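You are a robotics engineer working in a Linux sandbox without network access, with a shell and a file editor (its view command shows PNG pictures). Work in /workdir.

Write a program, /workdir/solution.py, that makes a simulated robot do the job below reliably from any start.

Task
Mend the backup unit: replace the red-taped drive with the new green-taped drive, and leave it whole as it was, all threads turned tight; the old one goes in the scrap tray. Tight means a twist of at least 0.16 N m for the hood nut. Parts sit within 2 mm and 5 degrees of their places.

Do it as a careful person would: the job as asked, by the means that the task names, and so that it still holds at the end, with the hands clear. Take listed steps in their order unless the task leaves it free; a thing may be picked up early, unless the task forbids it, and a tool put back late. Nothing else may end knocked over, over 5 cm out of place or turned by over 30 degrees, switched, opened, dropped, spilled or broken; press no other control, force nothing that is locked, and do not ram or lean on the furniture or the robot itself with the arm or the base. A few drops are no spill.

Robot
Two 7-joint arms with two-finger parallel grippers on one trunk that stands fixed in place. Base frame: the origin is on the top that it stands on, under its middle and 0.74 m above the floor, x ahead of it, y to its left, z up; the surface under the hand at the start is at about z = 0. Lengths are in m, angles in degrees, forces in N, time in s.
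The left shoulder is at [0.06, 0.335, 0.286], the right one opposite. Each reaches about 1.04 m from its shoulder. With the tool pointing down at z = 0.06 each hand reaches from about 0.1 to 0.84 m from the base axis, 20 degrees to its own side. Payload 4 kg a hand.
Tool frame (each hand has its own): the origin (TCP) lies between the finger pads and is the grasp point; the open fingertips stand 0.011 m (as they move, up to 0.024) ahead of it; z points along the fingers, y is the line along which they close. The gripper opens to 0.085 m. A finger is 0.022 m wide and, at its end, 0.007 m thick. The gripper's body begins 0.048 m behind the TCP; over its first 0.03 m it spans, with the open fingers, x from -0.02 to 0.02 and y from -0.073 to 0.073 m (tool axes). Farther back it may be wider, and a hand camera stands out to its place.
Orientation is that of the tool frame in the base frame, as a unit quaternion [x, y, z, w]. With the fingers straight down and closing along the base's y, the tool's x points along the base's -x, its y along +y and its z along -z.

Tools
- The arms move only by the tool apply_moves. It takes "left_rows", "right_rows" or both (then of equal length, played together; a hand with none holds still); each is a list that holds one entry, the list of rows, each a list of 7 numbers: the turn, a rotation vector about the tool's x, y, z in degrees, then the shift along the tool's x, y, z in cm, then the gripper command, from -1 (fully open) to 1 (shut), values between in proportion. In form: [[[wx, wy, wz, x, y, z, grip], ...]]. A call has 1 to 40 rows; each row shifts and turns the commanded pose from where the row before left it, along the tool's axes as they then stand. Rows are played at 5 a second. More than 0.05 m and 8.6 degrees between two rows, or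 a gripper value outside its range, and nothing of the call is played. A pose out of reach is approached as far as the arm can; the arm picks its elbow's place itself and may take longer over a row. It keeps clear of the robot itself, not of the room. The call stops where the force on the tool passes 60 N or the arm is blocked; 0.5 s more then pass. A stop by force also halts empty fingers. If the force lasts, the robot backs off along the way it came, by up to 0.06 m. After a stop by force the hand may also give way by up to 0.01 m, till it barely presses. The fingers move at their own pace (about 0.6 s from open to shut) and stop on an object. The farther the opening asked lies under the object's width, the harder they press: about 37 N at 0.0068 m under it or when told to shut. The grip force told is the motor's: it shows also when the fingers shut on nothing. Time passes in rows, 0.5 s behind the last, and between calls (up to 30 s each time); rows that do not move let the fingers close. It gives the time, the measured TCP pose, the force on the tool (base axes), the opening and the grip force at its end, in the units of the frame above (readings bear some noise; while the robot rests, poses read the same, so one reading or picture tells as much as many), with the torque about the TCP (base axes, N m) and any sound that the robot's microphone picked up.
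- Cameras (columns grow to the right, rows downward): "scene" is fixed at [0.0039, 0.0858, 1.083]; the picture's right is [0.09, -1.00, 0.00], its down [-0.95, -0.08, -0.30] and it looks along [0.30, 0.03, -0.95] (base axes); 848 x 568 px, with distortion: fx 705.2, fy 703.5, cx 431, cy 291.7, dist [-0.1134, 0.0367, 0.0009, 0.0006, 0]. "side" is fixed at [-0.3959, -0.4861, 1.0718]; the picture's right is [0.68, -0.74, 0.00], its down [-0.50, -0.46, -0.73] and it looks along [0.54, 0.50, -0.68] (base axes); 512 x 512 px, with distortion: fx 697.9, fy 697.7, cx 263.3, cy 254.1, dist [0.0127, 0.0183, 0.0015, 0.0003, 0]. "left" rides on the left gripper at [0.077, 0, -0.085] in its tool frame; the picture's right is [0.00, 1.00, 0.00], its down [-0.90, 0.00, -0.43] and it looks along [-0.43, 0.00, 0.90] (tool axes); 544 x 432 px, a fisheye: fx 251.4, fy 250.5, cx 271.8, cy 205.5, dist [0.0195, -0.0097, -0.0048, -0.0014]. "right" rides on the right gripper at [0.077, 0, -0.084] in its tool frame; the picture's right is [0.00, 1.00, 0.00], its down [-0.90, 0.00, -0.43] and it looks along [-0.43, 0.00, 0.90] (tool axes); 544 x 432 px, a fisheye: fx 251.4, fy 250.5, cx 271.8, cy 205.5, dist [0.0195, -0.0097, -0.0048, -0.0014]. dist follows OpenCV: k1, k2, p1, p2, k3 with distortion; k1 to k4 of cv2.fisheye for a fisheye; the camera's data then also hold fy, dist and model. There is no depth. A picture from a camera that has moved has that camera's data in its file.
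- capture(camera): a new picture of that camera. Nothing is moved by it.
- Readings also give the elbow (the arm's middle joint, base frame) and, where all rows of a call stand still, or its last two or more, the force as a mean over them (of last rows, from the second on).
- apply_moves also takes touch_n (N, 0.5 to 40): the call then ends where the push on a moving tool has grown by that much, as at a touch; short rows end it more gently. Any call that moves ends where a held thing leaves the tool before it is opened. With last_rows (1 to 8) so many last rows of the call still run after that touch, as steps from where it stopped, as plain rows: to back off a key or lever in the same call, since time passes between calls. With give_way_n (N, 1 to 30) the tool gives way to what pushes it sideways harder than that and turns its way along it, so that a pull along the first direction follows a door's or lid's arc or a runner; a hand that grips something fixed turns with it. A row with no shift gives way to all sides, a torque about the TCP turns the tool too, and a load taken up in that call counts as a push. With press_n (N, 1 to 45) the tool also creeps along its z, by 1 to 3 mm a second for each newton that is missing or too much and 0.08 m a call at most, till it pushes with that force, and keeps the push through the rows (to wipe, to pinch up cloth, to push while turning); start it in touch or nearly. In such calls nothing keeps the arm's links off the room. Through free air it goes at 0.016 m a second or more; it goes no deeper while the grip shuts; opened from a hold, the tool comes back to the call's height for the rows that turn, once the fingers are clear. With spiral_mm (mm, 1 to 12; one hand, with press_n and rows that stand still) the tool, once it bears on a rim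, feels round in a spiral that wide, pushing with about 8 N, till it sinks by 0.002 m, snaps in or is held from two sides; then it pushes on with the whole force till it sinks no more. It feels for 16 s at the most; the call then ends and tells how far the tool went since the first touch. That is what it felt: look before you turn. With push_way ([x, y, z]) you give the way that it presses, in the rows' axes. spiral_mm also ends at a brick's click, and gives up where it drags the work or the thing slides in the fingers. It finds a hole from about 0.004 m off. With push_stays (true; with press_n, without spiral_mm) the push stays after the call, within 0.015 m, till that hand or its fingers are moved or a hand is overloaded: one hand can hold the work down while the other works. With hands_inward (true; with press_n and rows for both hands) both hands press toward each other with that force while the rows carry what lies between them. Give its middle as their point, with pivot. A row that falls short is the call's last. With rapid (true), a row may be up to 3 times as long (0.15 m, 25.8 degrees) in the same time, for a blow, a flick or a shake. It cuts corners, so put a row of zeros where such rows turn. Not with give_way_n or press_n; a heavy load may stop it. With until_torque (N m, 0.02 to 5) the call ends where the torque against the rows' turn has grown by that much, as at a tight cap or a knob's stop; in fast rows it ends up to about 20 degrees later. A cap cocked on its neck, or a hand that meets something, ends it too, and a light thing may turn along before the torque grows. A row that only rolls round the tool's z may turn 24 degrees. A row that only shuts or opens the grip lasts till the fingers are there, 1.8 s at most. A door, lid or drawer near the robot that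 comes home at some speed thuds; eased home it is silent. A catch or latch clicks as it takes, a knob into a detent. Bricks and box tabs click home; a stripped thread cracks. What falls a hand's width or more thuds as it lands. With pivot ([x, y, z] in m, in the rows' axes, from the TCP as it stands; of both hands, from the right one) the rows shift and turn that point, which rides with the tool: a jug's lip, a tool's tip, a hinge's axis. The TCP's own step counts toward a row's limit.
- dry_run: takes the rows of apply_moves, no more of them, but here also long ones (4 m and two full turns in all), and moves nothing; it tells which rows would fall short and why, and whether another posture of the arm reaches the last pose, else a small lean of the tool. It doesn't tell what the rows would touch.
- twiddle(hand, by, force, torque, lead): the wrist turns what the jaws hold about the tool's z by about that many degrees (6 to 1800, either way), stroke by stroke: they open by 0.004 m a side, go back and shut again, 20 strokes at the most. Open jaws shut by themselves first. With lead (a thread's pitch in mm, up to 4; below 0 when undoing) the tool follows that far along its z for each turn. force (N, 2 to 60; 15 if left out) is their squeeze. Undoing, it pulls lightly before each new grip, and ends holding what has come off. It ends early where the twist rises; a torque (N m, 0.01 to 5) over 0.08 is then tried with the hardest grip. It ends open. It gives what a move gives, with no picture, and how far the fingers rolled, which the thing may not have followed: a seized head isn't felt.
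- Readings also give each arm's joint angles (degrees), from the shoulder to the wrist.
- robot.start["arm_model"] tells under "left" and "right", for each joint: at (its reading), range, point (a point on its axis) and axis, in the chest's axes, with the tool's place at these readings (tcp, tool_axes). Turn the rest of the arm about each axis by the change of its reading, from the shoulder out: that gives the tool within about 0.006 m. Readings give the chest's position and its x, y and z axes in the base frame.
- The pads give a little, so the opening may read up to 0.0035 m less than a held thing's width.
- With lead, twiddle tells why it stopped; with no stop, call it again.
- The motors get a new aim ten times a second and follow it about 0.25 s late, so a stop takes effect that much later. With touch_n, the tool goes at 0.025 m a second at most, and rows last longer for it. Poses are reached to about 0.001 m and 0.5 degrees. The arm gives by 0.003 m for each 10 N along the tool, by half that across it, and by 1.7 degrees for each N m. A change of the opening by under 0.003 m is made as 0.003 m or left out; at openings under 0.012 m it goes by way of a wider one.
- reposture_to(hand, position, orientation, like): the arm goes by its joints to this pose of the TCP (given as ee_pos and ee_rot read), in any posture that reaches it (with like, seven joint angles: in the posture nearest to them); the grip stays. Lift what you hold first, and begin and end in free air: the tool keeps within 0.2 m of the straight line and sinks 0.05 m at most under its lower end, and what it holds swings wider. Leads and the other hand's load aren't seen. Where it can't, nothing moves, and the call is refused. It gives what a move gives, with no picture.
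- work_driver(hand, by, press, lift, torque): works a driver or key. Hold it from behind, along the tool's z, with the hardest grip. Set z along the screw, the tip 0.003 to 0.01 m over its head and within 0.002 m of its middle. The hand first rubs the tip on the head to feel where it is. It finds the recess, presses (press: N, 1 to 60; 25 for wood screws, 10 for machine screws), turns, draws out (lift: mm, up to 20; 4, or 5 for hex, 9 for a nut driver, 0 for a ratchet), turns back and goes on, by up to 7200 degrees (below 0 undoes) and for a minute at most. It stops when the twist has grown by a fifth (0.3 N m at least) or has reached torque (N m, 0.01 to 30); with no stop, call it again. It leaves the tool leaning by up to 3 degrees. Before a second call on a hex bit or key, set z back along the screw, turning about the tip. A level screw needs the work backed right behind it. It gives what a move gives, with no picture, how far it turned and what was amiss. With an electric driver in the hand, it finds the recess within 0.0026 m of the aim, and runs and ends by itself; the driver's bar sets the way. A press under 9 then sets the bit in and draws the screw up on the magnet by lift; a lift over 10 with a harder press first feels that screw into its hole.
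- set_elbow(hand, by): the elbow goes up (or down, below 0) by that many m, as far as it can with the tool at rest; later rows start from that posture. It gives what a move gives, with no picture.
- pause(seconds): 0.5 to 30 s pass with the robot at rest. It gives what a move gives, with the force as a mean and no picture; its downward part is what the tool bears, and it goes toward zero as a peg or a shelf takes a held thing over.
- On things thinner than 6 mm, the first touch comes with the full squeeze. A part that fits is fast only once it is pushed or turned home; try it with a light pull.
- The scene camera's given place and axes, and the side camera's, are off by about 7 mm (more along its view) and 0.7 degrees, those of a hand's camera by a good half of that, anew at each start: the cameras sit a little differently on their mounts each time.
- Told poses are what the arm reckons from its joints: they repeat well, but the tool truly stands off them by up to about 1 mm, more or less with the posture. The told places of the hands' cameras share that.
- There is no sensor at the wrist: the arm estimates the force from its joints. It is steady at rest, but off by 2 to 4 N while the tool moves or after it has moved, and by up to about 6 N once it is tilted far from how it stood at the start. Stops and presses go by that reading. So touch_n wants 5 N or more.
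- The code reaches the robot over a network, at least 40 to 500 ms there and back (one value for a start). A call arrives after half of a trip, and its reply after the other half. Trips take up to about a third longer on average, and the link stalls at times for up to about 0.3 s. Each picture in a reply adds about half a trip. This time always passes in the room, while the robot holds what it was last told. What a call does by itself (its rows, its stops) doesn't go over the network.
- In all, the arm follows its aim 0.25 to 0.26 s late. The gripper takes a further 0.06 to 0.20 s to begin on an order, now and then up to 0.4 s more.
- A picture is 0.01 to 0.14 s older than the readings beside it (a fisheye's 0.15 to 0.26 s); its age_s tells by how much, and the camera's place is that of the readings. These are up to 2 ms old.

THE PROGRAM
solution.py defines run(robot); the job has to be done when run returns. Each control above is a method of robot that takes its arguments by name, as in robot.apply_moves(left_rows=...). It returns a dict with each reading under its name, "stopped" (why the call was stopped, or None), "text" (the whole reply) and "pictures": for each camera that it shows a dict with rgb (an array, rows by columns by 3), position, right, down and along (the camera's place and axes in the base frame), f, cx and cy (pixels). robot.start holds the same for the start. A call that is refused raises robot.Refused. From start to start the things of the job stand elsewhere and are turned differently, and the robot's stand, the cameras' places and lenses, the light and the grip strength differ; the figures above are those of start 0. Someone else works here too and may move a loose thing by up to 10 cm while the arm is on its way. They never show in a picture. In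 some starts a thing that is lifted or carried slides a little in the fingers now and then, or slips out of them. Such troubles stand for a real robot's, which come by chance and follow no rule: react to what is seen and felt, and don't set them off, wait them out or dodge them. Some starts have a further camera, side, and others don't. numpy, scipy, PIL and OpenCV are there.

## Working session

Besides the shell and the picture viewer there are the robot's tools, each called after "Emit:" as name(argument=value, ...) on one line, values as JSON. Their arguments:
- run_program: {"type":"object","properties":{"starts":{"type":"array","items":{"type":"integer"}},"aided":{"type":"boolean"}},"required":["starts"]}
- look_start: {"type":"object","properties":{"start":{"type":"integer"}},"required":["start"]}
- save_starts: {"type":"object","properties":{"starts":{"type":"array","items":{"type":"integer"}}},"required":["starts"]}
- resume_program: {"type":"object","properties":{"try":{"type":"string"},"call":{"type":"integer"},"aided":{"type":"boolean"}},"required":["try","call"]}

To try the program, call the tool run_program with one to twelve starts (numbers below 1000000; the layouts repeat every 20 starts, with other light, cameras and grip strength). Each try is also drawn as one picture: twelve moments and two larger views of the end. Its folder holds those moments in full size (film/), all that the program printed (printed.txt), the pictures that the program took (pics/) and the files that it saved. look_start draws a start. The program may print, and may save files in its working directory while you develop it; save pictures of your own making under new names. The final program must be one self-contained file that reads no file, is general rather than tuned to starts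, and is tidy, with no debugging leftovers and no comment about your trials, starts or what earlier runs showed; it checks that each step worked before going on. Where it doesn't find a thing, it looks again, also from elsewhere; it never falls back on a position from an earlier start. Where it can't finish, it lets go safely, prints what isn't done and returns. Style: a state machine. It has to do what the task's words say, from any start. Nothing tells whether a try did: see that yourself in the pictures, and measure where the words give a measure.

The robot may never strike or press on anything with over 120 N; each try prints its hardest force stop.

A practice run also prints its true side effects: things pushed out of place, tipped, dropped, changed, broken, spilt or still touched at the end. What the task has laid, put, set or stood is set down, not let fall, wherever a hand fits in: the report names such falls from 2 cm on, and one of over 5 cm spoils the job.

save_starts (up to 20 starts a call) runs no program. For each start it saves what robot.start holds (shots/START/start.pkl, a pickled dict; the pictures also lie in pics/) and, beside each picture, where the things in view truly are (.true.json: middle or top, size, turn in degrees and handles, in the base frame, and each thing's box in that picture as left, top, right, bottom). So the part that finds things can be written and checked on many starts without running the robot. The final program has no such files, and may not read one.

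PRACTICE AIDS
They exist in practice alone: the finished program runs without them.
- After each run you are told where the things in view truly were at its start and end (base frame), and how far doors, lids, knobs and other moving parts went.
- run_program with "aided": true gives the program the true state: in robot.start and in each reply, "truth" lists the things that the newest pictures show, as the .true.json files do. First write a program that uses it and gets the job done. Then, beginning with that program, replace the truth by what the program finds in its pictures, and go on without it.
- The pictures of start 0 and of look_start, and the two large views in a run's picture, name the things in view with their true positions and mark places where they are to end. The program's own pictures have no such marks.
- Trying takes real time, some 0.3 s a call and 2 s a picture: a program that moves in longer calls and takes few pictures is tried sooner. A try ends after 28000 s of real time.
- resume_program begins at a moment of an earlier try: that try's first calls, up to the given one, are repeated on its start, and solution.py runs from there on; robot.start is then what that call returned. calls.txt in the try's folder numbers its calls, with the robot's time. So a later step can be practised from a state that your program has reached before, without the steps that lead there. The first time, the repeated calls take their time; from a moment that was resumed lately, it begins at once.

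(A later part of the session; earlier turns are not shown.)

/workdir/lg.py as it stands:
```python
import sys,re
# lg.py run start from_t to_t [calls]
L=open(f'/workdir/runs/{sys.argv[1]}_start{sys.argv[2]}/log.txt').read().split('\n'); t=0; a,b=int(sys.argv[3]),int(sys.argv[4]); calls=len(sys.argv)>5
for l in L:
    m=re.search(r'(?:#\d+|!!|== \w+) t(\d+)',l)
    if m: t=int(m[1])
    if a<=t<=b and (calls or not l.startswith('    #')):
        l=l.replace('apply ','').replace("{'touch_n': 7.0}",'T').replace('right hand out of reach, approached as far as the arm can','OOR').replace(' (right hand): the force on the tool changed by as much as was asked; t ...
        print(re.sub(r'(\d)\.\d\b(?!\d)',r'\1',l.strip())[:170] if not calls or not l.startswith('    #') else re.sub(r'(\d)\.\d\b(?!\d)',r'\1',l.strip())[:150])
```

```bash
cd /workdir; f(){ python3 lg.py 029 $1 $2 $3 $4 | grep -v -E "^(cands|SEARCH|== RECOVER|there)" | cut -c1-135; echo; }; f 132 833 1115; f 134 1088 1245; python3 lg.py 029 134 1225 1340 c | grep -E '#|dry' | head -12 | cut -c1-150
```

```text
DROP green (266 33 257 h90 l179)
!! t835 fit new drive: DROPPED
searched p79 green (297 -26 56 h-90 l110) err=(-1 -1 -1) true yaw 90 tilt 110
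== FIT_NEW_DRIVE t854 #364
find p81 green q=0.99 (297 -26 56 h-90 l110) err=(-1 -1 -1) true yaw 90 tilt 110
CLEAR None
PUSH green (236 12 63 h8 l180) (269 16 63 h8 l180)
searched p85 green (341 -10 47 h-117 l103) err=(-0 -0 -0) true yaw 64 tilt 104
CLEAR None
PUSH green (356 51 37 h27 l155) (327 36 37 h27 l155)
searched p89 green (315 -21 53 h-91 l107) err=(-0 -1 -1) true yaw 90 tilt 108
CLEAR None
PUSH green (349 41 46 h-70 l180) (318 30 46 h-70 l180)
searched p93 green (268 -24 56 h-90 l110) err=(-0 -0 -1) true yaw 90 tilt 110
CLEAR None
PUSH green (215 22 68 h-0 l180) (248 22 68 h-0 l180)
searched p97 green (283 -24 55 h-91 l109) err=(-0 -1 -1) true yaw 90 tilt 110
!! t1112 fit new drive: the green cannot be taken the right way

DROP red (250 -56 248 h35 l173)
!! t1090 scrap old drive: DROPPED
searched p82 red (187 -80 16 h-2 l96) err=(0 -0 -0) true yaw -180 tilt 97
== SCRAP_OLD_DRIVE t1110 #303
find p84 scrap tray q=0.77 (274 -235 7 h90 l0) err=(-1 -0 -1) true yaw -90 tilt 0
find p86 red q=0.96 (187 -80 16 h-2 l96) err=(1 -0 -0) true yaw -180 tilt 97
dry right hand would fall short: row 5, 6, 7 (row 5: the arm would meet the robots body; short by 0.014 m and 15 degrees; another postu
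dry right hand would fall short: row 7 (row 7: the arm would meet the robots body; short by 0.011 m and 0 degrees; another posture of t
dry right hand would fall short: row 7, 8 (row 7: the arm would meet the robots body; short by 0.046 m and 0 degrees; no clear posture 
dry right hand would fall short: row 7, 8 (row 7: the arm would meet the robots body; short by 0.08 m and 0 degrees; no clear posture r
dry right hand would fall short: row 5, 6, 7 (row 5: the arm would meet the robots body; short by 0.014 m and 15 degrees; another postu
dry right hand would fall short: row 7 (row 7: the arm would meet the robots body; short by 0.011 m and 0 degrees; another posture of t
dry right hand would fall short: row 7, 8 (row 7: the arm would meet the robots body; short by 0.046 m and 0 degrees; no clear posture 
dry right hand would fall short: row 7, 8 (row 7: the arm would meet the robots body; short by 0.08 m and 0 degrees; no clear posture r
dry right hand would fall short: row 5, 6, 7 (row 5: the arm would meet the robots body; short by 0.014 m and 15 degrees; another postu
dry right hand would fall short: row 7 (row 7: the arm would meet the robots body; short by 0.011 m and 0 degrees; another posture of t
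dry right hand would fall short: row 7, 8 (row 7: the arm would meet the robots body; short by 0.046 m and 0 degrees; no clear posture 
dry right hand would fall short: row 7, 8 (row 7: the arm would meet the robots body; short by 0.08 m and 0 degrees; no clear posture r
dry right hand would fall short: row 5, 6, 7 (row 5: the arm would meet the robots body; short by 0.014 m and 15 degrees; another postu
dry right hand would fall short: row 7 (row 7: the arm would meet the robots body; short by 0.011 m and 0 degrees; another posture of t
dry right hand would fall short: row 7, 8 (row 7: the arm would meet the robots body; short by 0.046 m and 0 degrees; no clear posture 
dry right hand would fall short: row 7, 8 (row 7: the arm would meet the robots body; short by 0.08 m and 0 degrees; no clear posture r
dry right hand would fall short: row 5, 6, 7 (row 5: the arm would meet the robots body; short by 0.014 m and 15 degrees; another postu
dry right hand would fall short: row 7 (row 7: the arm would meet the robots body; short by 0.011 m and 0 degrees; another posture of t
dry right hand would fall short: row 7, 8 (row 7: the arm would meet the robots body; short by 0.046 m and 0 degrees; no clear posture 
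dry right hand would fall short: row 7, 8 (row 7: the arm would meet the robots body; short by 0.08 m and 0 degrees; no clear posture r
dry right hand would fall short: row 5, 6, 7 (row 5: the arm would meet the robots body; short by 0.014 m and 15 degrees; another postu
dry right hand would fall short: row 7 (row 7: the arm would meet the robots body; short by 0.011 m and 0 degrees; another posture of t
dry right hand would fall short: row 7, 8 (row 7: the arm would meet the robots body; short by 0.046 m and 0 degrees; no clear posture 
dry right hand would fall short: row 7, 8 (row 7: the arm would meet the robots body; short by 0.08 m and 0 degrees; no clear posture r
dry right hand would fall short: row 5, 6, 7 (row 5: the arm would meet the robots body; short by 0.014 m and 15 degrees; another postu
dry right hand would fall short: row 7 (row 7: the arm would meet the robots body; short by 0.011 m and 0 degrees; another posture of t
dry right hand would fall short: row 7, 8 (row 7: the arm would meet the robots body; short by 0.046 m and 0 degrees; no clear posture 
dry right hand would fall short: row 7, 8 (row 7: the arm would meet the robots body; short by 0.08 m and 0 degrees; no clear posture r
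dry right hand would fall short: row 5, 6, 7 (row 5: the arm would meet the robots body; short by 0.014 m and 15 degrees; another postu
dry right hand would fall short: row 7 (row 7: the arm would meet the robots body; short by 0.011 m and 0 degrees; another posture of t
dry right hand would fall short: row 7, 8 (row 7: the arm would meet the robots body; short by 0.046 m and 0 degrees; no clear posture 
dry right hand would fall short: row 7, 8 (row 7: the arm would meet the robots body; short by 0.08 m and 0 degrees; no clear posture r
dry right hand would fall short: row 5, 6, 7 (row 5: the arm would meet the robots body; short by 0.014 m and 15 degrees; another postu
dry right hand would fall short: row 7 (row 7: the arm would meet the robots body; short by 0.011 m and 0 degrees; another posture of t
dry right hand would fall short: row 7, 8 (row 7: the arm would meet the robots body; short by 0.046 m and 0 degrees; no clear posture 
dry right hand would fall short: row 7, 8 (row 7: the arm would meet the robots body; short by 0.08 m and 0 degrees; no clear posture r
dry right hand would fall short: row 5, 6, 7 (row 5: the arm would meet the robots body; short by 0.014 m and 15 degrees; another postu
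dry right hand would fall short: row 7 (row 7: the arm would meet the robots body; short by 0.011 m and 0 degrees; another posture of t
dry right hand would fall short: row 7, 8 (row 7: the arm would meet the robots body; short by 0.046 m and 0 degrees; no clear posture 
dry right hand would fall short: row 7, 8 (row 7: the arm would meet the robots body; short by 0.08 m and 0 degrees; no clear posture r
dry right hand would fall short: row 5, 6, 7 (row 5: the arm would meet the robots body; short by 0.014 m and 15 degrees; another postu
dry right hand would fall short: row 7 (row 7: the arm would meet the robots body; short by 0.011 m and 0 degrees; another posture of t
dry right hand would fall short: row 7, 8 (row 7: the arm would meet the robots body; short by 0.046 m and 0 degrees; no clear posture 
dry right hand would fall short: row 7, 8 (row 7: the arm would meet the robots body; short by 0.08 m and 0 degrees; no clear posture r
dry right hand would fall short: row 5, 6, 7 (row 5: the arm would meet the robots body; short by 0.014 m and 15 degrees; another postu
dry right hand would fall short: row 7 (row 7: the arm would meet the robots body; short by 0.011 m and 0 degrees; another posture of t
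dry right hand would fall short: row 7, 8 (row 7: the arm would meet the robots body; short by 0.046 m and 0 degrees; no clear posture 
dry right hand would fall short: row 7, 8 (row 7: the arm would meet the robots body; short by 0.08 m and 0 degrees; no clear posture r
dry right hand would fall short: row 5, 6, 7 (row 5: the arm would meet the robots body; short by 0.014 m and 15 degrees; another postu
dry right hand would fall short: row 7 (row 7: the arm would meet the robots body; short by 0.011 m and 0 degrees; another posture of t
dry right hand would fall short: row 7, 8 (row 7: the arm would meet the robots body; short by 0.046 m and 0 degrees; no clear posture 
dry right hand would fall short: row 7, 8 (row 7: the arm would meet the robots body; short by 0.08 m and 0 degrees; no clear posture r
dry right hand would fall short: row 5, 6, 7 (row 5: the arm would meet the robots body; short by 0.014 m and 15 degrees; another postu
dry right hand would fall short: row 7 (row 7: the arm would meet the robots body; short by 0.011 m and 0 degrees; another posture of t
dry right hand would fall short: row 7, 8 (row 7: the arm would meet the robots body; short by 0.046 m and 0 degrees; no clear posture 
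dry right hand would fall short: row 7, 8 (row 7: the arm would meet the robots body; short by 0.08 m and 0 degrees; no clear posture r
dry right hand would fall short: row 5, 6, 7 (row 5: the arm would meet the robots body; short by 0.014 m and 15 degrees; another postu
dry right hand would fall short: row 7 (row 7: the arm would meet the robots body; short by 0.011 m and 0 degrees; another posture of t
dry right hand would fall short: row 7, 8 (row 7: the arm would meet the robots body; short by 0.046 m and 0 degrees; no clear posture 
dry right hand would fall short: row 7, 8 (row 7: the arm would meet the robots body; short by 0.08 m and 0 degrees; no clear posture r
dry right hand would fall short: row 5, 6, 7 (row 5: the arm would meet the robots body; short by 0.014 m and 15 degrees; another postu
dry right hand would fall short: row 7 (row 7: the arm would meet the robots body; short by 0.011 m and 0 degrees; another posture of t
dry right hand would fall short: row 7, 8 (row 7: the arm would meet the robots body; short by 0.046 m and 0 degrees; no clear posture 
dry right hand would fall short: row 7, 8 (row 7: the arm would meet the robots body; short by 0.08 m and 0 degrees; no clear posture r
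dry right hand would fall short: row 5, 6, 7 (row 5: the arm would meet the robots body; short by 0.014 m and 15 degrees; another postu
dry right hand would fall short: row 7 (row 7: the arm would meet the robots body; short by 0.011 m and 0 degrees; another posture of t
dry right hand would fall short: row 7, 8 (row 7: the arm would meet the robots body; short by 0.046 m and 0 degrees; no clear posture 
dry right hand would fall short: row 7, 8 (row 7: the arm would meet the robots body; short by 0.08 m and 0 degrees; no clear posture r
dry right hand would fall short: row 5, 6, 7 (row 5: the arm would meet the robots body; short by 0.014 m and 15 degrees; another postu
dry right hand would fall short: row 7 (row 7: the arm would meet the robots body; short by 0.011 m and 0 degrees; another posture of t
dry right hand would fall short: row 7, 8 (row 7: the arm would meet the robots body; short by 0.046 m and 0 degrees; no clear posture 
dry right hand would fall short: row 7, 8 (row 7: the arm would meet the robots body; short by 0.08 m and 0 degrees; no clear posture r
dry right hand would fall short: row 5, 6, 7 (row 5: the arm would meet the robots body; short by 0.014 m and 15 degrees; another postu
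dry right hand would fall short: row 7 (row 7: the arm would meet the robots body; short by 0.011 m and 0 degrees; another posture of t
dry right hand would fall short: row 7, 8 (row 7: the arm would meet the robots body; short by 0.046 m and 0 degrees; no clear posture 
dry right hand would fall short: row 7, 8 (row 7: the arm would meet the robots body; short by 0.08 m and 0 degrees; no clear posture r
dry right hand would fall short: row 5, 6, 7 (row 5: the arm would meet the robots body; short by 0.014 m and 15 degrees; another postu
dry right hand would fall short: row 7 (row 7: the arm would meet the robots body; short by 0.011 m and 0 degrees; another posture of t
dry right hand would fall short: row 7, 8 (row 7: the arm would meet the robots body; short by 0.046 m and 0 degrees; no clear posture 
dry right hand would fall short: row 7, 8 (row 7: the arm would meet the robots body; short by 0.08 m and 0 degrees; no clear posture r
take red 10 (136 -79 22 h-1 l173)
gauge p88 q=0.91 in hand (50 0 -11 h20 l90) (188 -79 17 h-3 l96) err=(1 -0 0) true yaw 179 tilt 97
gauge p89 q=0.94 in hand (50 0 -11 h-171 l89) (363 327 43 h-58 l89) err=(1 -0 1) true yaw -94 tilt 90
find p91 red q=0.87 (364 326 12 h-84 l89) err=(0 -0 -0) true yaw -101 tilt 90
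!! t1182 scrap old drive: the red does not lie in the tray yet
== SCRAP_OLD_DRIVE t1183 #412
find p93 scrap tray q=0.79 (274 -235 7 h90 l0) err=(-0 -0 -1) true yaw -90 tilt 0
find p95 red q=0.89 (364 326 12 h-83 l89) err=(0 -0 -0) true yaw -101 tilt 90
dry right hand would fall short: row 3, 4, 5, 6, 7, 8 (row 3: joint 4 at its end; short by 0.001 m and 22 degrees; another posture of t
dry right hand would fall short: row 3, 4, 5, 6, 7, 8 (row 3: joint 4 at its end; short by 0.001 m and 23 degrees; another posture of t
dry right hand would fall short: row 3, 4, 5, 6, 7, 8 (row 3: joint 4 at its end; short by 0.002 m and 23 degrees; another posture of t
dry right hand would fall short: row 3, 4, 5, 6, 7, 8 (row 3: joint 4 at its end; short by 0.001 m and 22 degrees; another posture of t
dry right hand would fall short: row 3, 4, 5, 6, 7, 8 (row 3: joint 4 at its end; short by 0.002 m and 23 degrees; another posture of t
dry right hand would fall short: row 3, 4, 5, 6, 7, 8 (row 3: joint 4 at its end; short by 0.002 m and 22 degrees; another posture of t
dry right hand would fall short: row 3, 4, 5, 6, 7, 8 (row 3: joint 4 at its end; short by 0.002 m and 23 degrees; another posture of t
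dry right hand would fall short: row 3, 4, 5, 6, 7, 8 (row 3: joint 4 at its end; short by 0.002 m and 24 degrees; another posture of t
dry right hand would fall short: row 3, 4, 5, 6, 7, 8 (row 3: joint 4 at its end; short by 0.002 m and 23 degrees; another posture of t
dry right hand would fall short: row 3, 4, 5, 6, 7, 8 (row 3: joint 4 at its end; short by 0.002 m and 22 degrees; another posture of t
dry right hand would fall short: row 3, 4, 5, 6, 7, 8 (row 3: joint 4 at its end; short by 0.003 m and 23 degrees; another posture of t
dry right hand would fall short: row 3, 4, 5, 6, 7, 8 (row 3: joint 4 at its end; short by 0.002 m and 23 degrees; another posture of t
dry right hand would fall short: row 3, 4, 5, 6, 7, 8 (row 3: joint 4 at its end; short by 0.003 m and 23 degrees; another posture of t
dry right hand would fall short: row 2, 3, 4, 5, 6, 7, 8, 9 (row 2: joint 4 at its end; short by 0.001 m and 7 degrees; another posture
dry right hand would fall short: row 3, 4, 5, 6, 7, 8 (row 3: joint 4 at its end; short by 0.003 m and 24 degrees; another posture of t
dry right hand would fall short: row 3, 4, 5, 6, 7, 8 (row 3: joint 4 at its end; short by 0.003 m and 22 degrees; another posture of t
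< truncated lines 131-464 >
...ees; another posture of t
dry right hand would fall short: row 1 (row 1: the arm would meet the robots body; short by 0.008 m and 0 degrees; another posture of t
dry right hand would fall short: row 1 (row 1: the arm would meet the robots body; short by 0.008 m and 0 degrees; another posture of t
dry right hand would fall short: row 1, 6, 7, 8, 9, 10, 11, 12, 13, 14 (row 1: the arm would meet the robots body; short by 0.008 m and
dry right hand would fall short: row 1, 6, 7, 8, 9, 10, 11, 12, 13, 14 (row 1: the arm would meet the robots body; short by 0.008 m and
dry right hand would fall short: row 1, 6, 7, 8, 9, 10, 11, 12, 13, 14 (row 1: the arm would meet the robots body; short by 0.008 m and
dry right hand would fall short: row 1 (row 1: the arm would meet the robots body; short by 0.008 m and 0 degrees; another posture of t
dry right hand would fall short: row 1, 6, 7, 8, 9, 10, 11, 12, 13, 14 (row 1: the arm would meet the robots body; short by 0.008 m and
dry right hand would fall short: row 1 (row 1: the arm would meet the robots body; short by 0.008 m and 0 degrees; another posture of t
dry right hand would fall short: row 1, 6, 7, 8, 9, 10, 11, 12, 13, 14 (row 1: the arm would meet the robots body; short by 0.008 m and
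dry right hand would fall short: row 1, 6, 7, 8, 9, 10, 11, 12, 13, 14 (row 1: the arm would meet the robots body; short by 0.008 m and
dry right hand would fall short: row 1 (row 1: the arm would meet the robots body; short by 0.008 m and 0 degrees; another posture of t
dry right hand would fall short: row 1, 6, 7, 8, 9, 10, 11, 12, 13, 14 (row 1: the arm would meet the robots body; short by 0.008 m and
dry right hand would fall short: row 1 (row 1: the arm would meet the robots body; short by 0.008 m and 0 degrees; another posture of t
dry right hand would fall short: row 1 (row 1: the arm would meet the robots body; short by 0.008 m and 0 degrees; another posture of t
dry right hand would fall short: row 1, 6, 7, 8, 9, 10, 11, 12, 13, 14 (row 1: the arm would meet the robots body; short by 0.008 m and
dry right hand would fall short: row 1 (row 1: the arm would meet the robots body; short by 0.008 m and 0 degrees; another posture of t
dry right hand would fall short: row 1, 6, 7, 8, 9, 10, 11, 12, 13, 14 (row 1: the arm would meet the robots body; short by 0.008 m and
dry right hand would fall short: row 1, 6, 7, 8, 9, 10, 11, 12, 13, 14 (row 1: the arm would meet the robots body; short by 0.008 m and
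dry right hand would fall short: row 1 (row 1: the arm would meet the robots body; short by 0.008 m and 0 degrees; another posture of t
!! t1243 recover: there is no room to set the red down
gauge p102 q=0.67 in hand (42 -0 -68 h-179 l43) (387 212 36 h31 l9) err=(1 -0 -0) true yaw -149 tilt 11
dry right hand would fall short: row 1 (row 1: the arm would meet the robots body; short by 0.008 m and 0 degrees; another posture of t
dry right hand would fall short: row 1 (row 1: the arm would meet the robots body; short by 0.008 m and 0 degrees; another posture of t
dry right hand would fall short: row 1 (row 1: the arm would meet the robots body; short by 0.008 m and 0 degrees; another posture of t
dry right hand would fall short: row 1 (row 1: the arm would meet the robots body; short by 0.008 m and 0 degrees; another posture of t
dry right hand would fall short: row 1 (row 1: the arm would meet the robots body; short by 0.008 m and 0 degrees; another posture of t
dry right hand would fall short: row 1, 6, 7, 8, 9, 10, 11, 12, 13, 14 (row 1: the arm would meet the robots body; short by 0.008 m and
dry right hand would fall short: row 1 (row 1: the arm would meet the robots body; short by 0.008 m and 0 degrees; another posture of t
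dry right hand would fall short: row 1 (row 1: the arm would meet the robots body; short by 0.008 m and 0 degrees; another posture of t
dry right hand would fall short: row 1, 6, 7, 8, 9, 10, 11, 12, 13, 14 (row 1: the arm would meet the robots body; short by 0.008 m and
dry right hand would fall short: row 1 (row 1: the arm would meet the robots body; short by 0.008 m and 0 degrees; another posture of t
dry right hand would fall short: row 1, 6, 7, 8, 9, 10, 11, 12, 13, 14 (row 1: the arm would meet the robots body; short by 0.008 m and
dry right hand would fall short: row 1, 6, 7, 8, 9, 10, 11, 12, 13, 14 (row 1: the arm would meet the robots body; short by 0.008 m and
dry right hand would fall short: row 1 (row 1: the arm would meet the robots body; short by 0.008 m and 0 degrees; another posture of t
dry right hand would fall short: row 1, 6, 7, 8, 9, 10, 11, 12, 13, 14 (row 1: the arm would meet the robots body; short by 0.008 m and
dry right hand would fall short: row 1 (row 1: the arm would meet the robots body; short by 0.008 m and 0 degrees; another posture of t
dry right hand would fall short: row 1 (row 1: the arm would meet the robots body; short by 0.008 m and 0 degrees; another posture of t
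dry right hand would fall short: row 1 (row 1: the arm would meet the robots body; short by 0.008 m and 0 degrees; another posture of t
dry right hand would fall short: row 1, 6, 7, 8, 9, 10, 11, 12, 13, 14 (row 1: the arm would meet the robots body; short by 0.008 m and
dry right hand would fall short: row 1, 6, 7, 8, 9, 10, 11, 12, 13, 14 (row 1: the arm would meet the robots body; short by 0.008 m and
dry right hand would fall short: row 1, 6, 7, 8, 9, 10, 11, 12, 13, 14 (row 1: the arm would meet the robots body; short by 0.008 m and
dry right hand would fall short: row 1 (row 1: the arm would meet the robots body; short by 0.008 m and 0 degrees; another posture of t
dry right hand would fall short: row 1, 6, 7, 8, 9, 10, 11, 12, 13, 14 (row 1: the arm would meet the robots body; short by 0.008 m and
dry right hand would fall short: row 1 (row 1: the arm would meet the robots body; short by 0.008 m and 0 degrees; another posture of t
dry right hand would fall short: row 1, 6, 7, 8, 9, 10, 11, 12, 13, 14 (row 1: the arm would meet the robots body; short by 0.008 m and
dry right hand would fall short: row 1, 6, 7, 8, 9, 10, 11, 12, 13, 14 (row 1: the arm would meet the robots body; short by 0.008 m and
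dry right hand would fall short: row 1 (row 1: the arm would meet the robots body; short by 0.008 m and 0 degrees; another posture of t
dry right hand would fall short: row 1, 6, 7, 8, 9, 10, 11, 12, 13, 14 (row 1: the arm would meet the robots body; short by 0.008 m and
dry right hand would fall short: row 1 (row 1: the arm would meet the robots body; short by 0.008 m and 0 degrees; another posture of t
dry right hand would fall short: row 1 (row 1: the arm would meet the robots body; short by 0.008 m and 0 degrees; another posture of t
dry right hand would fall short: row 1, 6, 7, 8, 9, 10, 11, 12, 13, 14 (row 1: the arm would meet the robots body; short by 0.008 m and
dry right hand would fall short: row 1 (row 1: the arm would meet the robots body; short by 0.008 m and 0 degrees; another posture of t
dry right hand would fall short: row 1, 6, 7, 8, 9, 10, 11, 12, 13, 14 (row 1: the arm would meet the robots body; short by 0.008 m and
dry right hand would fall short: row 1, 6, 7, 8, 9, 10, 11, 12, 13, 14 (row 1: the arm would meet the robots body; short by 0.008 m and
dry right hand would fall short: row 1 (row 1: the arm would meet the robots body; short by 0.008 m and 0 degrees; another posture of t
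dry right hand would fall short: row 1 (row 1: the arm would meet the robots body; short by 0.008 m and 0 degrees; another posture of t
dry right hand would fall short: row 1 (row 1: the arm would meet the robots body; short by 0.008 m and 0 degrees; another posture of t
dry right hand would fall short: row 1 (row 1: the arm would meet the robots body; short by 0.008 m and 0 degrees; another posture of t
dry right hand would fall short: row 1 (row 1: the arm would meet the robots body; short by 0.008 m and 0 degrees; another posture of t
dry right hand would fall short: row 1 (row 1: the arm would meet the robots body; short by 0.008 m and 0 degrees; another posture of t
dry right hand would fall short: row 1 (row 1: the arm would meet the robots body; short by 0.008 m and 0 degrees; another posture of t
dry right hand would fall short: row 1 (row 1: the arm would meet the robots body; short by 0.008 m and 0 degrees; another posture of t
dry right hand would fall short: row 1 (row 1: the arm would meet the robots body; short by 0.008 m and 0 degrees; another posture of t
dry right hand would fall short: row 1 (row 1: the arm would meet the robots body; short by 0.008 m and 0 degrees; another posture of t
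dry right hand would fall short: row 1 (row 1: the arm would meet the robots body; short by 0.008 m and 0 degrees; another posture of t
dry right hand would fall short: row 1 (row 1: the arm would meet the robots body; short by 0.008 m and 0 degrees; another posture of t
dry right hand would fall short: row 1 (row 1: the arm would meet the robots body; short by 0.008 m and 0 degrees; another posture of t
dry right hand would fall short: row 1 (row 1: the arm would meet the robots body; short by 0.008 m and 0 degrees; another posture of t
dry right hand would fall short: row 1 (row 1: the arm would meet the robots body; short by 0.008 m and 0 degrees; another posture of t
dry right hand would fall short: row 1 (row 1: the arm would meet the robots body; short by 0.008 m and 0 degrees; another posture of t
dry right hand would fall short: row 1, 6, 7, 8, 9, 10, 11, 12, 13, 14 (row 1: the arm would meet the robots body; short by 0.008 m and
dry right hand would fall short: row 1 (row 1: the arm would meet the robots body; short by 0.008 m and 0 degrees; another posture of t
dry right hand would fall short: row 1 (row 1: the arm would meet the robots body; short by 0.008 m and 0 degrees; another posture of t
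dry right hand would fall short: row 1, 6, 7, 8, 9, 10, 11, 12, 13, 14 (row 1: the arm would meet the robots body; short by 0.008 m and
dry right hand would fall short: row 1 (row 1: the arm would meet the robots body; short by 0.008 m and 0 degrees; another posture of t
dry right hand would fall short: row 1 (row 1: the arm would meet the robots body; short by 0.008 m and 0 degrees; another posture of t
dry right hand would fall short: row 1, 6, 7, 8, 9, 10, 11, 12, 13, 14 (row 1: the arm would meet the robots body; short by 0.008 m and
dry right hand would fall short: row 1, 6, 7, 8, 9, 10, 11, 12, 13, 14 (row 1: the arm would meet the robots body; short by 0.008 m and
dry right hand would fall short: row 1 (row 1: the arm would meet the robots body; short by 0.008 m and 0 degrees; another posture of t
dry right hand would fall short: row 1, 6, 7, 8, 9, 10, 11, 12, 13, 14 (row 1: the arm would meet the robots body; short by 0.008 m and
dry right hand would fall short: row 1 (row 1: the arm would meet the robots body; short by 0.008 m and 0 degrees; another posture of t
dry right hand would fall short: row 1 (row 1: the arm would meet the robots body; short by 0.008 m and 0 degrees; another posture of t
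dry right hand would fall short: row 1 (row 1: the arm would meet the robots body; short by 0.008 m and 0 degrees; another posture of t
dry right hand would fall short: row 1 (row 1: the arm would meet the robots body; short by 0.008 m and 0 degrees; another posture of t
dry right hand would fall short: row 1, 6, 7, 8, 9, 10, 11, 12, 13, 14 (row 1: the arm would meet the robots body; short by 0.008 m and
dry right hand would fall short: row 1, 6, 7, 8, 9, 10, 11, 12, 13, 14 (row 1: the arm would meet the robots body; short by 0.008 m and
dry right hand would fall short: row 1, 6, 7, 8, 9, 10, 11, 12, 13, 14 (row 1: the arm would meet the robots body; short by 0.008 m and
dry right hand would fall short: row 1 (row 1: the arm would meet the robots body; short by 0.008 m and 0 degrees; another posture of t
dry right hand would fall short: row 1, 6, 7, 8, 9, 10, 11, 12, 13, 14 (row 1: the arm would meet the robots body; short by 0.008 m and
dry right hand would fall short: row 1 (row 1: the arm would meet the robots body; short by 0.008 m and 0 degrees; another posture of t
dry right hand would fall short: row 1, 6, 7, 8, 9, 10, 11, 12, 13, 14 (row 1: the arm would meet the robots body; short by 0.008 m and
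dry right hand would fall short: row 1, 6, 7, 8, 9, 10, 11, 12, 13, 14 (row 1: the arm would meet the robots body; short by 0.008 m and
dry right hand would fall short: row 1 (row 1: the arm would meet the robots body; short by 0.008 m and 0 degrees; another posture of t
dry right hand would fall short: row 1, 6, 7, 8, 9, 10, 11, 12, 13, 14 (row 1: the arm would meet the robots body; short by 0.008 m and
dry right hand would fall short: row 1 (row 1: the arm would meet the robots body; short by 0.008 m and 0 degrees; another posture of t
dry right hand would fall short: row 1 (row 1: the arm would meet the robots body; short by 0.008 m and 0 degrees; another posture of t
dry right hand would fall short: row 1, 6, 7, 8, 9, 10, 11, 12, 13, 14 (row 1: the arm would meet the robots body; short by 0.008 m and
dry right hand would fall short: row 1 (row 1: the arm would meet the robots body; short by 0.008 m and 0 degrees; another posture of t
dry right hand would fall short: row 1, 6, 7, 8, 9, 10, 11, 12, 13, 14 (row 1: the arm would meet the robots body; short by 0.008 m and
dry right hand would fall short: row 1, 6, 7, 8, 9, 10, 11, 12, 13, 14 (row 1: the arm would meet the robots body; short by 0.008 m and
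dry right hand would fall short: row 1 (row 1: the arm would meet the robots body; short by 0.008 m and 0 degrees; another posture of t
!! t1243 recover: there is no room to set the red down

#504 t1225  p=(364 249 27) w=85/0 F=(-1 1 -2) j7=133
#505 t1226  p=(364 249 27) w=85/0 F=(-1 1 -4) j7=134
#506 t1227  p=(364 249 28) w=85/0 F=(-1 1 -4) j7=134
#507 t1228  p=(364 249 27) w=85/0 F=(-3 2 -4) j7=133
#508 t1229  p=(364 249 28) w=70/40 F=(-1 2 -1) j7=133
#510 t1231  p=(365 250 42) w=70/40 F=(-3 0 -5) j7=130
#511 t1240  p=(384 213 117) w=70/40 F=(-0 -0 -2) j7=-134
#512 t1243  p=(385 210 117) w=70/40 F=(-1 1 -2) j7=-167 OOR: row 4 (row 4: the arm would meet the robots body; short by 0.001 m and 6 degrees)
== RECOVER t1243 #512
dry right hand would fall short: row 1 (row 1: the arm would meet the robots body; short by 0.008 m and 0 degrees; another posture of the arm reaches 
dry right hand would fall short: row 1 (row 1: the arm would meet the robots body; short by 0.008 m and 0 degrees; another posture of the arm reaches 
dry right hand would fall short: row 1 (row 1: the arm would meet the robots body; short by 0.008 m and 0 degrees; another posture of the arm reaches Traceback (most recent call last):
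  File "/workdir/lg.py", line 9, in <module>
    print(re.sub(r'(\d)\.\d\b(?!\d)',r'\1',l.strip())[:170] if not calls or not l.startswith('    #') else re.sub(r'(\d)\.\d\b(?!\d)',r'\1',l.strip())[:150])
    ~~~~~^^^^^^^^^^^^^^^^^^^^^^^^^^^^^^^^^^^^^^^^^^^^^^^^^^^^^^^^^^^^^^^^^^^^^^^^^^^^^^^^^^^^^^^^^^^^^^^^^^^^^^^^^^^^^^^^^^^^^^^^^^^^^^^^^^^^^^^^^^^^^^^^^^^^
BrokenPipeError: [Errno 32] Broken pipe
```

```bash
cd /workdir && f(){ python3 lg.py 029 $1 $2 $3 $4 | grep -v -E "^(cands|SEARCH|== RECOVER|there)" | cut -c1-135; echo; }; f 135 690 1200 | head -40; f 135 1395 1530
```

```text
DROP retaining bar (287 244 189 h90 l179)
!! t692 remove bar: DROPPED
searched p73 retaining bar (261 186 64 h90 l50) err=(0 -4 -2) true yaw -90 tilt 55
== REMOVE_BAR t780 #226
find p75 retaining bar q=0.71 (260 186 64 h90 l50) err=(-0 -4 -2) true yaw -90 tilt 55
CLEAR None
PUSH retaining bar (260 121 147 h-180 l180) (260 154 147 h-180 l180)
!! t974 remove bar: the retaining bar is not to be found
searched p117 retaining bar (261 187 64 h90 l49) err=(0 -3 -2) true yaw -90 tilt 54
== REMOVE_BAR t1008 #321
find p119 retaining bar q=0.73 (261 187 64 h90 l49) err=(0 -3 -2) true yaw -90 tilt 54
CLEAR None
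PUSH retaining bar (261 122 148 h90 l180) (261 155 148 h90 l180)
searched p126 retaining bar (261 187 64 h90 l49) err=(0 -3 -1) true yaw -90 tilt 54
CLEAR None
PUSH retaining bar (261 121 148 h90 l180) (261 154 148 h90 l180)
searched p133 retaining bar (260 189 63 h90 l48) err=(0 -4 -2) true yaw -90 tilt 52
CLEAR None
PUSH retaining bar (261 122 148 h90 l180) (261 155 148 h90 l180)
searched p146 retaining bar (260 198 57 h90 l42) err=(0 -3 -4) true yaw -90 tilt 47
CLEAR None
dry right hand would fall short: row 3, 4 (row 3: the arm would meet the other arm; short by 0.113 m and 0 degrees; another posture of 
dry right hand would fall short: row 3, 4 (row 3: the arm would meet the other arm; short by 0.11 m and 0 degrees; another posture of t
dry right hand would fall short: row 3, 4 (row 3: the arm would meet the other arm; short by 0.106 m and 0 degrees; another posture of 
dry right hand would fall short: row 3, 4 (row 3: the arm would meet the other arm; short by 0.102 m and 0 degrees; another posture of 
dry right hand would fall short: row 3, 4 (row 3: the arm would meet the other arm; short by 0.099 m and 0 degrees; another posture of 
dry right hand would fall short: row 3, 4 (row 3: the arm would meet the other arm; short by 0.095 m and 0 degrees; another posture of 
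dry right hand would fall short: row 3, 4 (row 3: the arm would meet the other arm; short by 0.113 m and 0 degrees; another posture of 
dry right hand would fall short: row 3, 4 (row 3: the arm would meet the other arm; short by 0.11 m and 0 degrees; another posture of t
dry right hand would fall short: row 3, 4 (row 3: the arm would meet the other arm; short by 0.106 m and 0 degrees; another posture of 
dry right hand would fall short: row 3, 4 (row 3: the arm would meet the other arm; short by 0.102 m and 0 degrees; another posture of 
dry right hand would fall short: row 3, 4 (row 3: the arm would meet the other arm; short by 0.099 m and 0 degrees; another posture of 
dry right hand would fall short: row 3, 4 (row 3: the arm would meet the other arm; short by 0.095 m and 0 degrees; another posture of 
PUSH retaining bar (292 200 71 h88 l180) (259 201 71 h88 l180)
searched p150 retaining bar (264 235 7 h-5 l0) err=(0 -0 -0) true yaw -5 tilt 180
!! t1193 remove bar: the retaining bar does not stand aside
== REMOVE_BAR t1195 #424
find p152 retaining bar q=0.99 (264 235 7 h-5 l0) err=(0 -0 -0) true yaw -5 tilt 180
== SCRAP_OLD_DRIVE t1200 #428

gauge p193 q=0.67 in hand (0 -0 -74 h0 l0) (239 99 166 h90 l0) err=(0 0 0) true yaw -90 tilt 0
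gauge p194 q=0.78 in hand (1 -0 -74 h0 l0) (239 100 86 h90 l0) err=(0 0 0) true yaw -90 tilt 0
find p196 hood q=0.87 (239 100 86 h90 l0) err=(0 0 0) true yaw -90 tilt 0
== FIT_LEFT_NUT t1413 #577
find p198 left hood nut q=0.80 (363 208 7 h90 l0) err=(0 -0 -0) true yaw -91 tilt 0
take left hood nut 0 (363 208 34 h90 l180)
!! t1428 fit left nut: the fingers do not hold the left hood nut
== FIT_LEFT_NUT t1430 #592
searched p205 left hood nut (323 175 8 h-49 l0) err=(0 -0 0) true yaw -96 tilt 0
find p205 left hood nut q=0.99 (323 175 8 h-49 l0) err=(0 -0 0) true yaw -96 tilt 0
take left hood nut 2 (333 171 36 h160 l148)
gauge p207 q=0.97 in hand (-5 0 -29 h-0 l32) (323 175 7 h160 l0) err=(0 0 -0) true yaw -96 tilt 0
gauge p208 q=0.78 in hand (-3 0 -27 h-0 l29) (364 177 40 h90 l2) err=(0 0 2) true yaw -166 tilt 0
find p210 left hood nut q=0.78 (363 175 7 h90 l0) err=(-0 0 -0) true yaw -166 tilt 0
take left hood nut 0 (363 175 34 h90 l180)
gauge p212 q=0.92 in hand (-0 -0 -26 h0 l0) (363 174 7 h89 l0) err=(-0 -0 -0) true yaw -166 tilt 0
!! t1499 fit left nut: the part slipped out of the fingers
searched p216 left hood nut (358 176 18 h23 l90) err=(0 -0 0) true yaw -87 tilt 90
== FIT_LEFT_NUT t1521 #643
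```

```bash
cd /workdir && wc -l src/*.py && cat mk.sh && cat ed.py && ls
```

```text
  205 src/a_geometry.py
  197 src/b_models.py
  393 src/c_vision.py
  163 src/d_arm.py
  547 src/e_bench.py
  443 src/f_job.py
 1948 total
#!/bin/bash
# mk.sh final -> clean file; mk.sh [extra dev files] -> with the logging wrapper
cd /workdir
if [ "$1" = final ]; then cat src/[a-f]_*.py > solution.py; else cat src/[a-f]_*.py dev/wrap.py "$@" > solution.py; fi
python3 -c "import solution"
def sub(f, old, new, count=1):
    f = '/workdir/' + f; s = open(f).read()
    assert old in s, (f, old[:70])
    open(f, 'w').write(s.replace(old, new) if count == 0 else s.replace(old, new, count))
def between(f, start, end, new):
    f = '/workdir/' + f; s = open(f).read()
    i = s.index(start); j = s.index(end, i + 1) if end else len(s)
    open(f, 'w').write(s[:i] + new + s[j:])
A, B, C, D, E, F = ['src/' + n + '.py' for n in 'a_geometry b_models c_vision d_arm e_bench f_job'.split()]
a.png
b.png
cam.py
dev
e1.py
e10.py
e11.py
e12.py
e2.py
e3.py
e4.py
e5.py
e6.py
e7.py
e8.py
e9.py
ed.py
lg.py
m0.png
m12.png
m18.png
m6.png
mk.sh
pics
runs
shots
show.py
solution.py
src
src_018
src_021
src_026
st.py
start0
```

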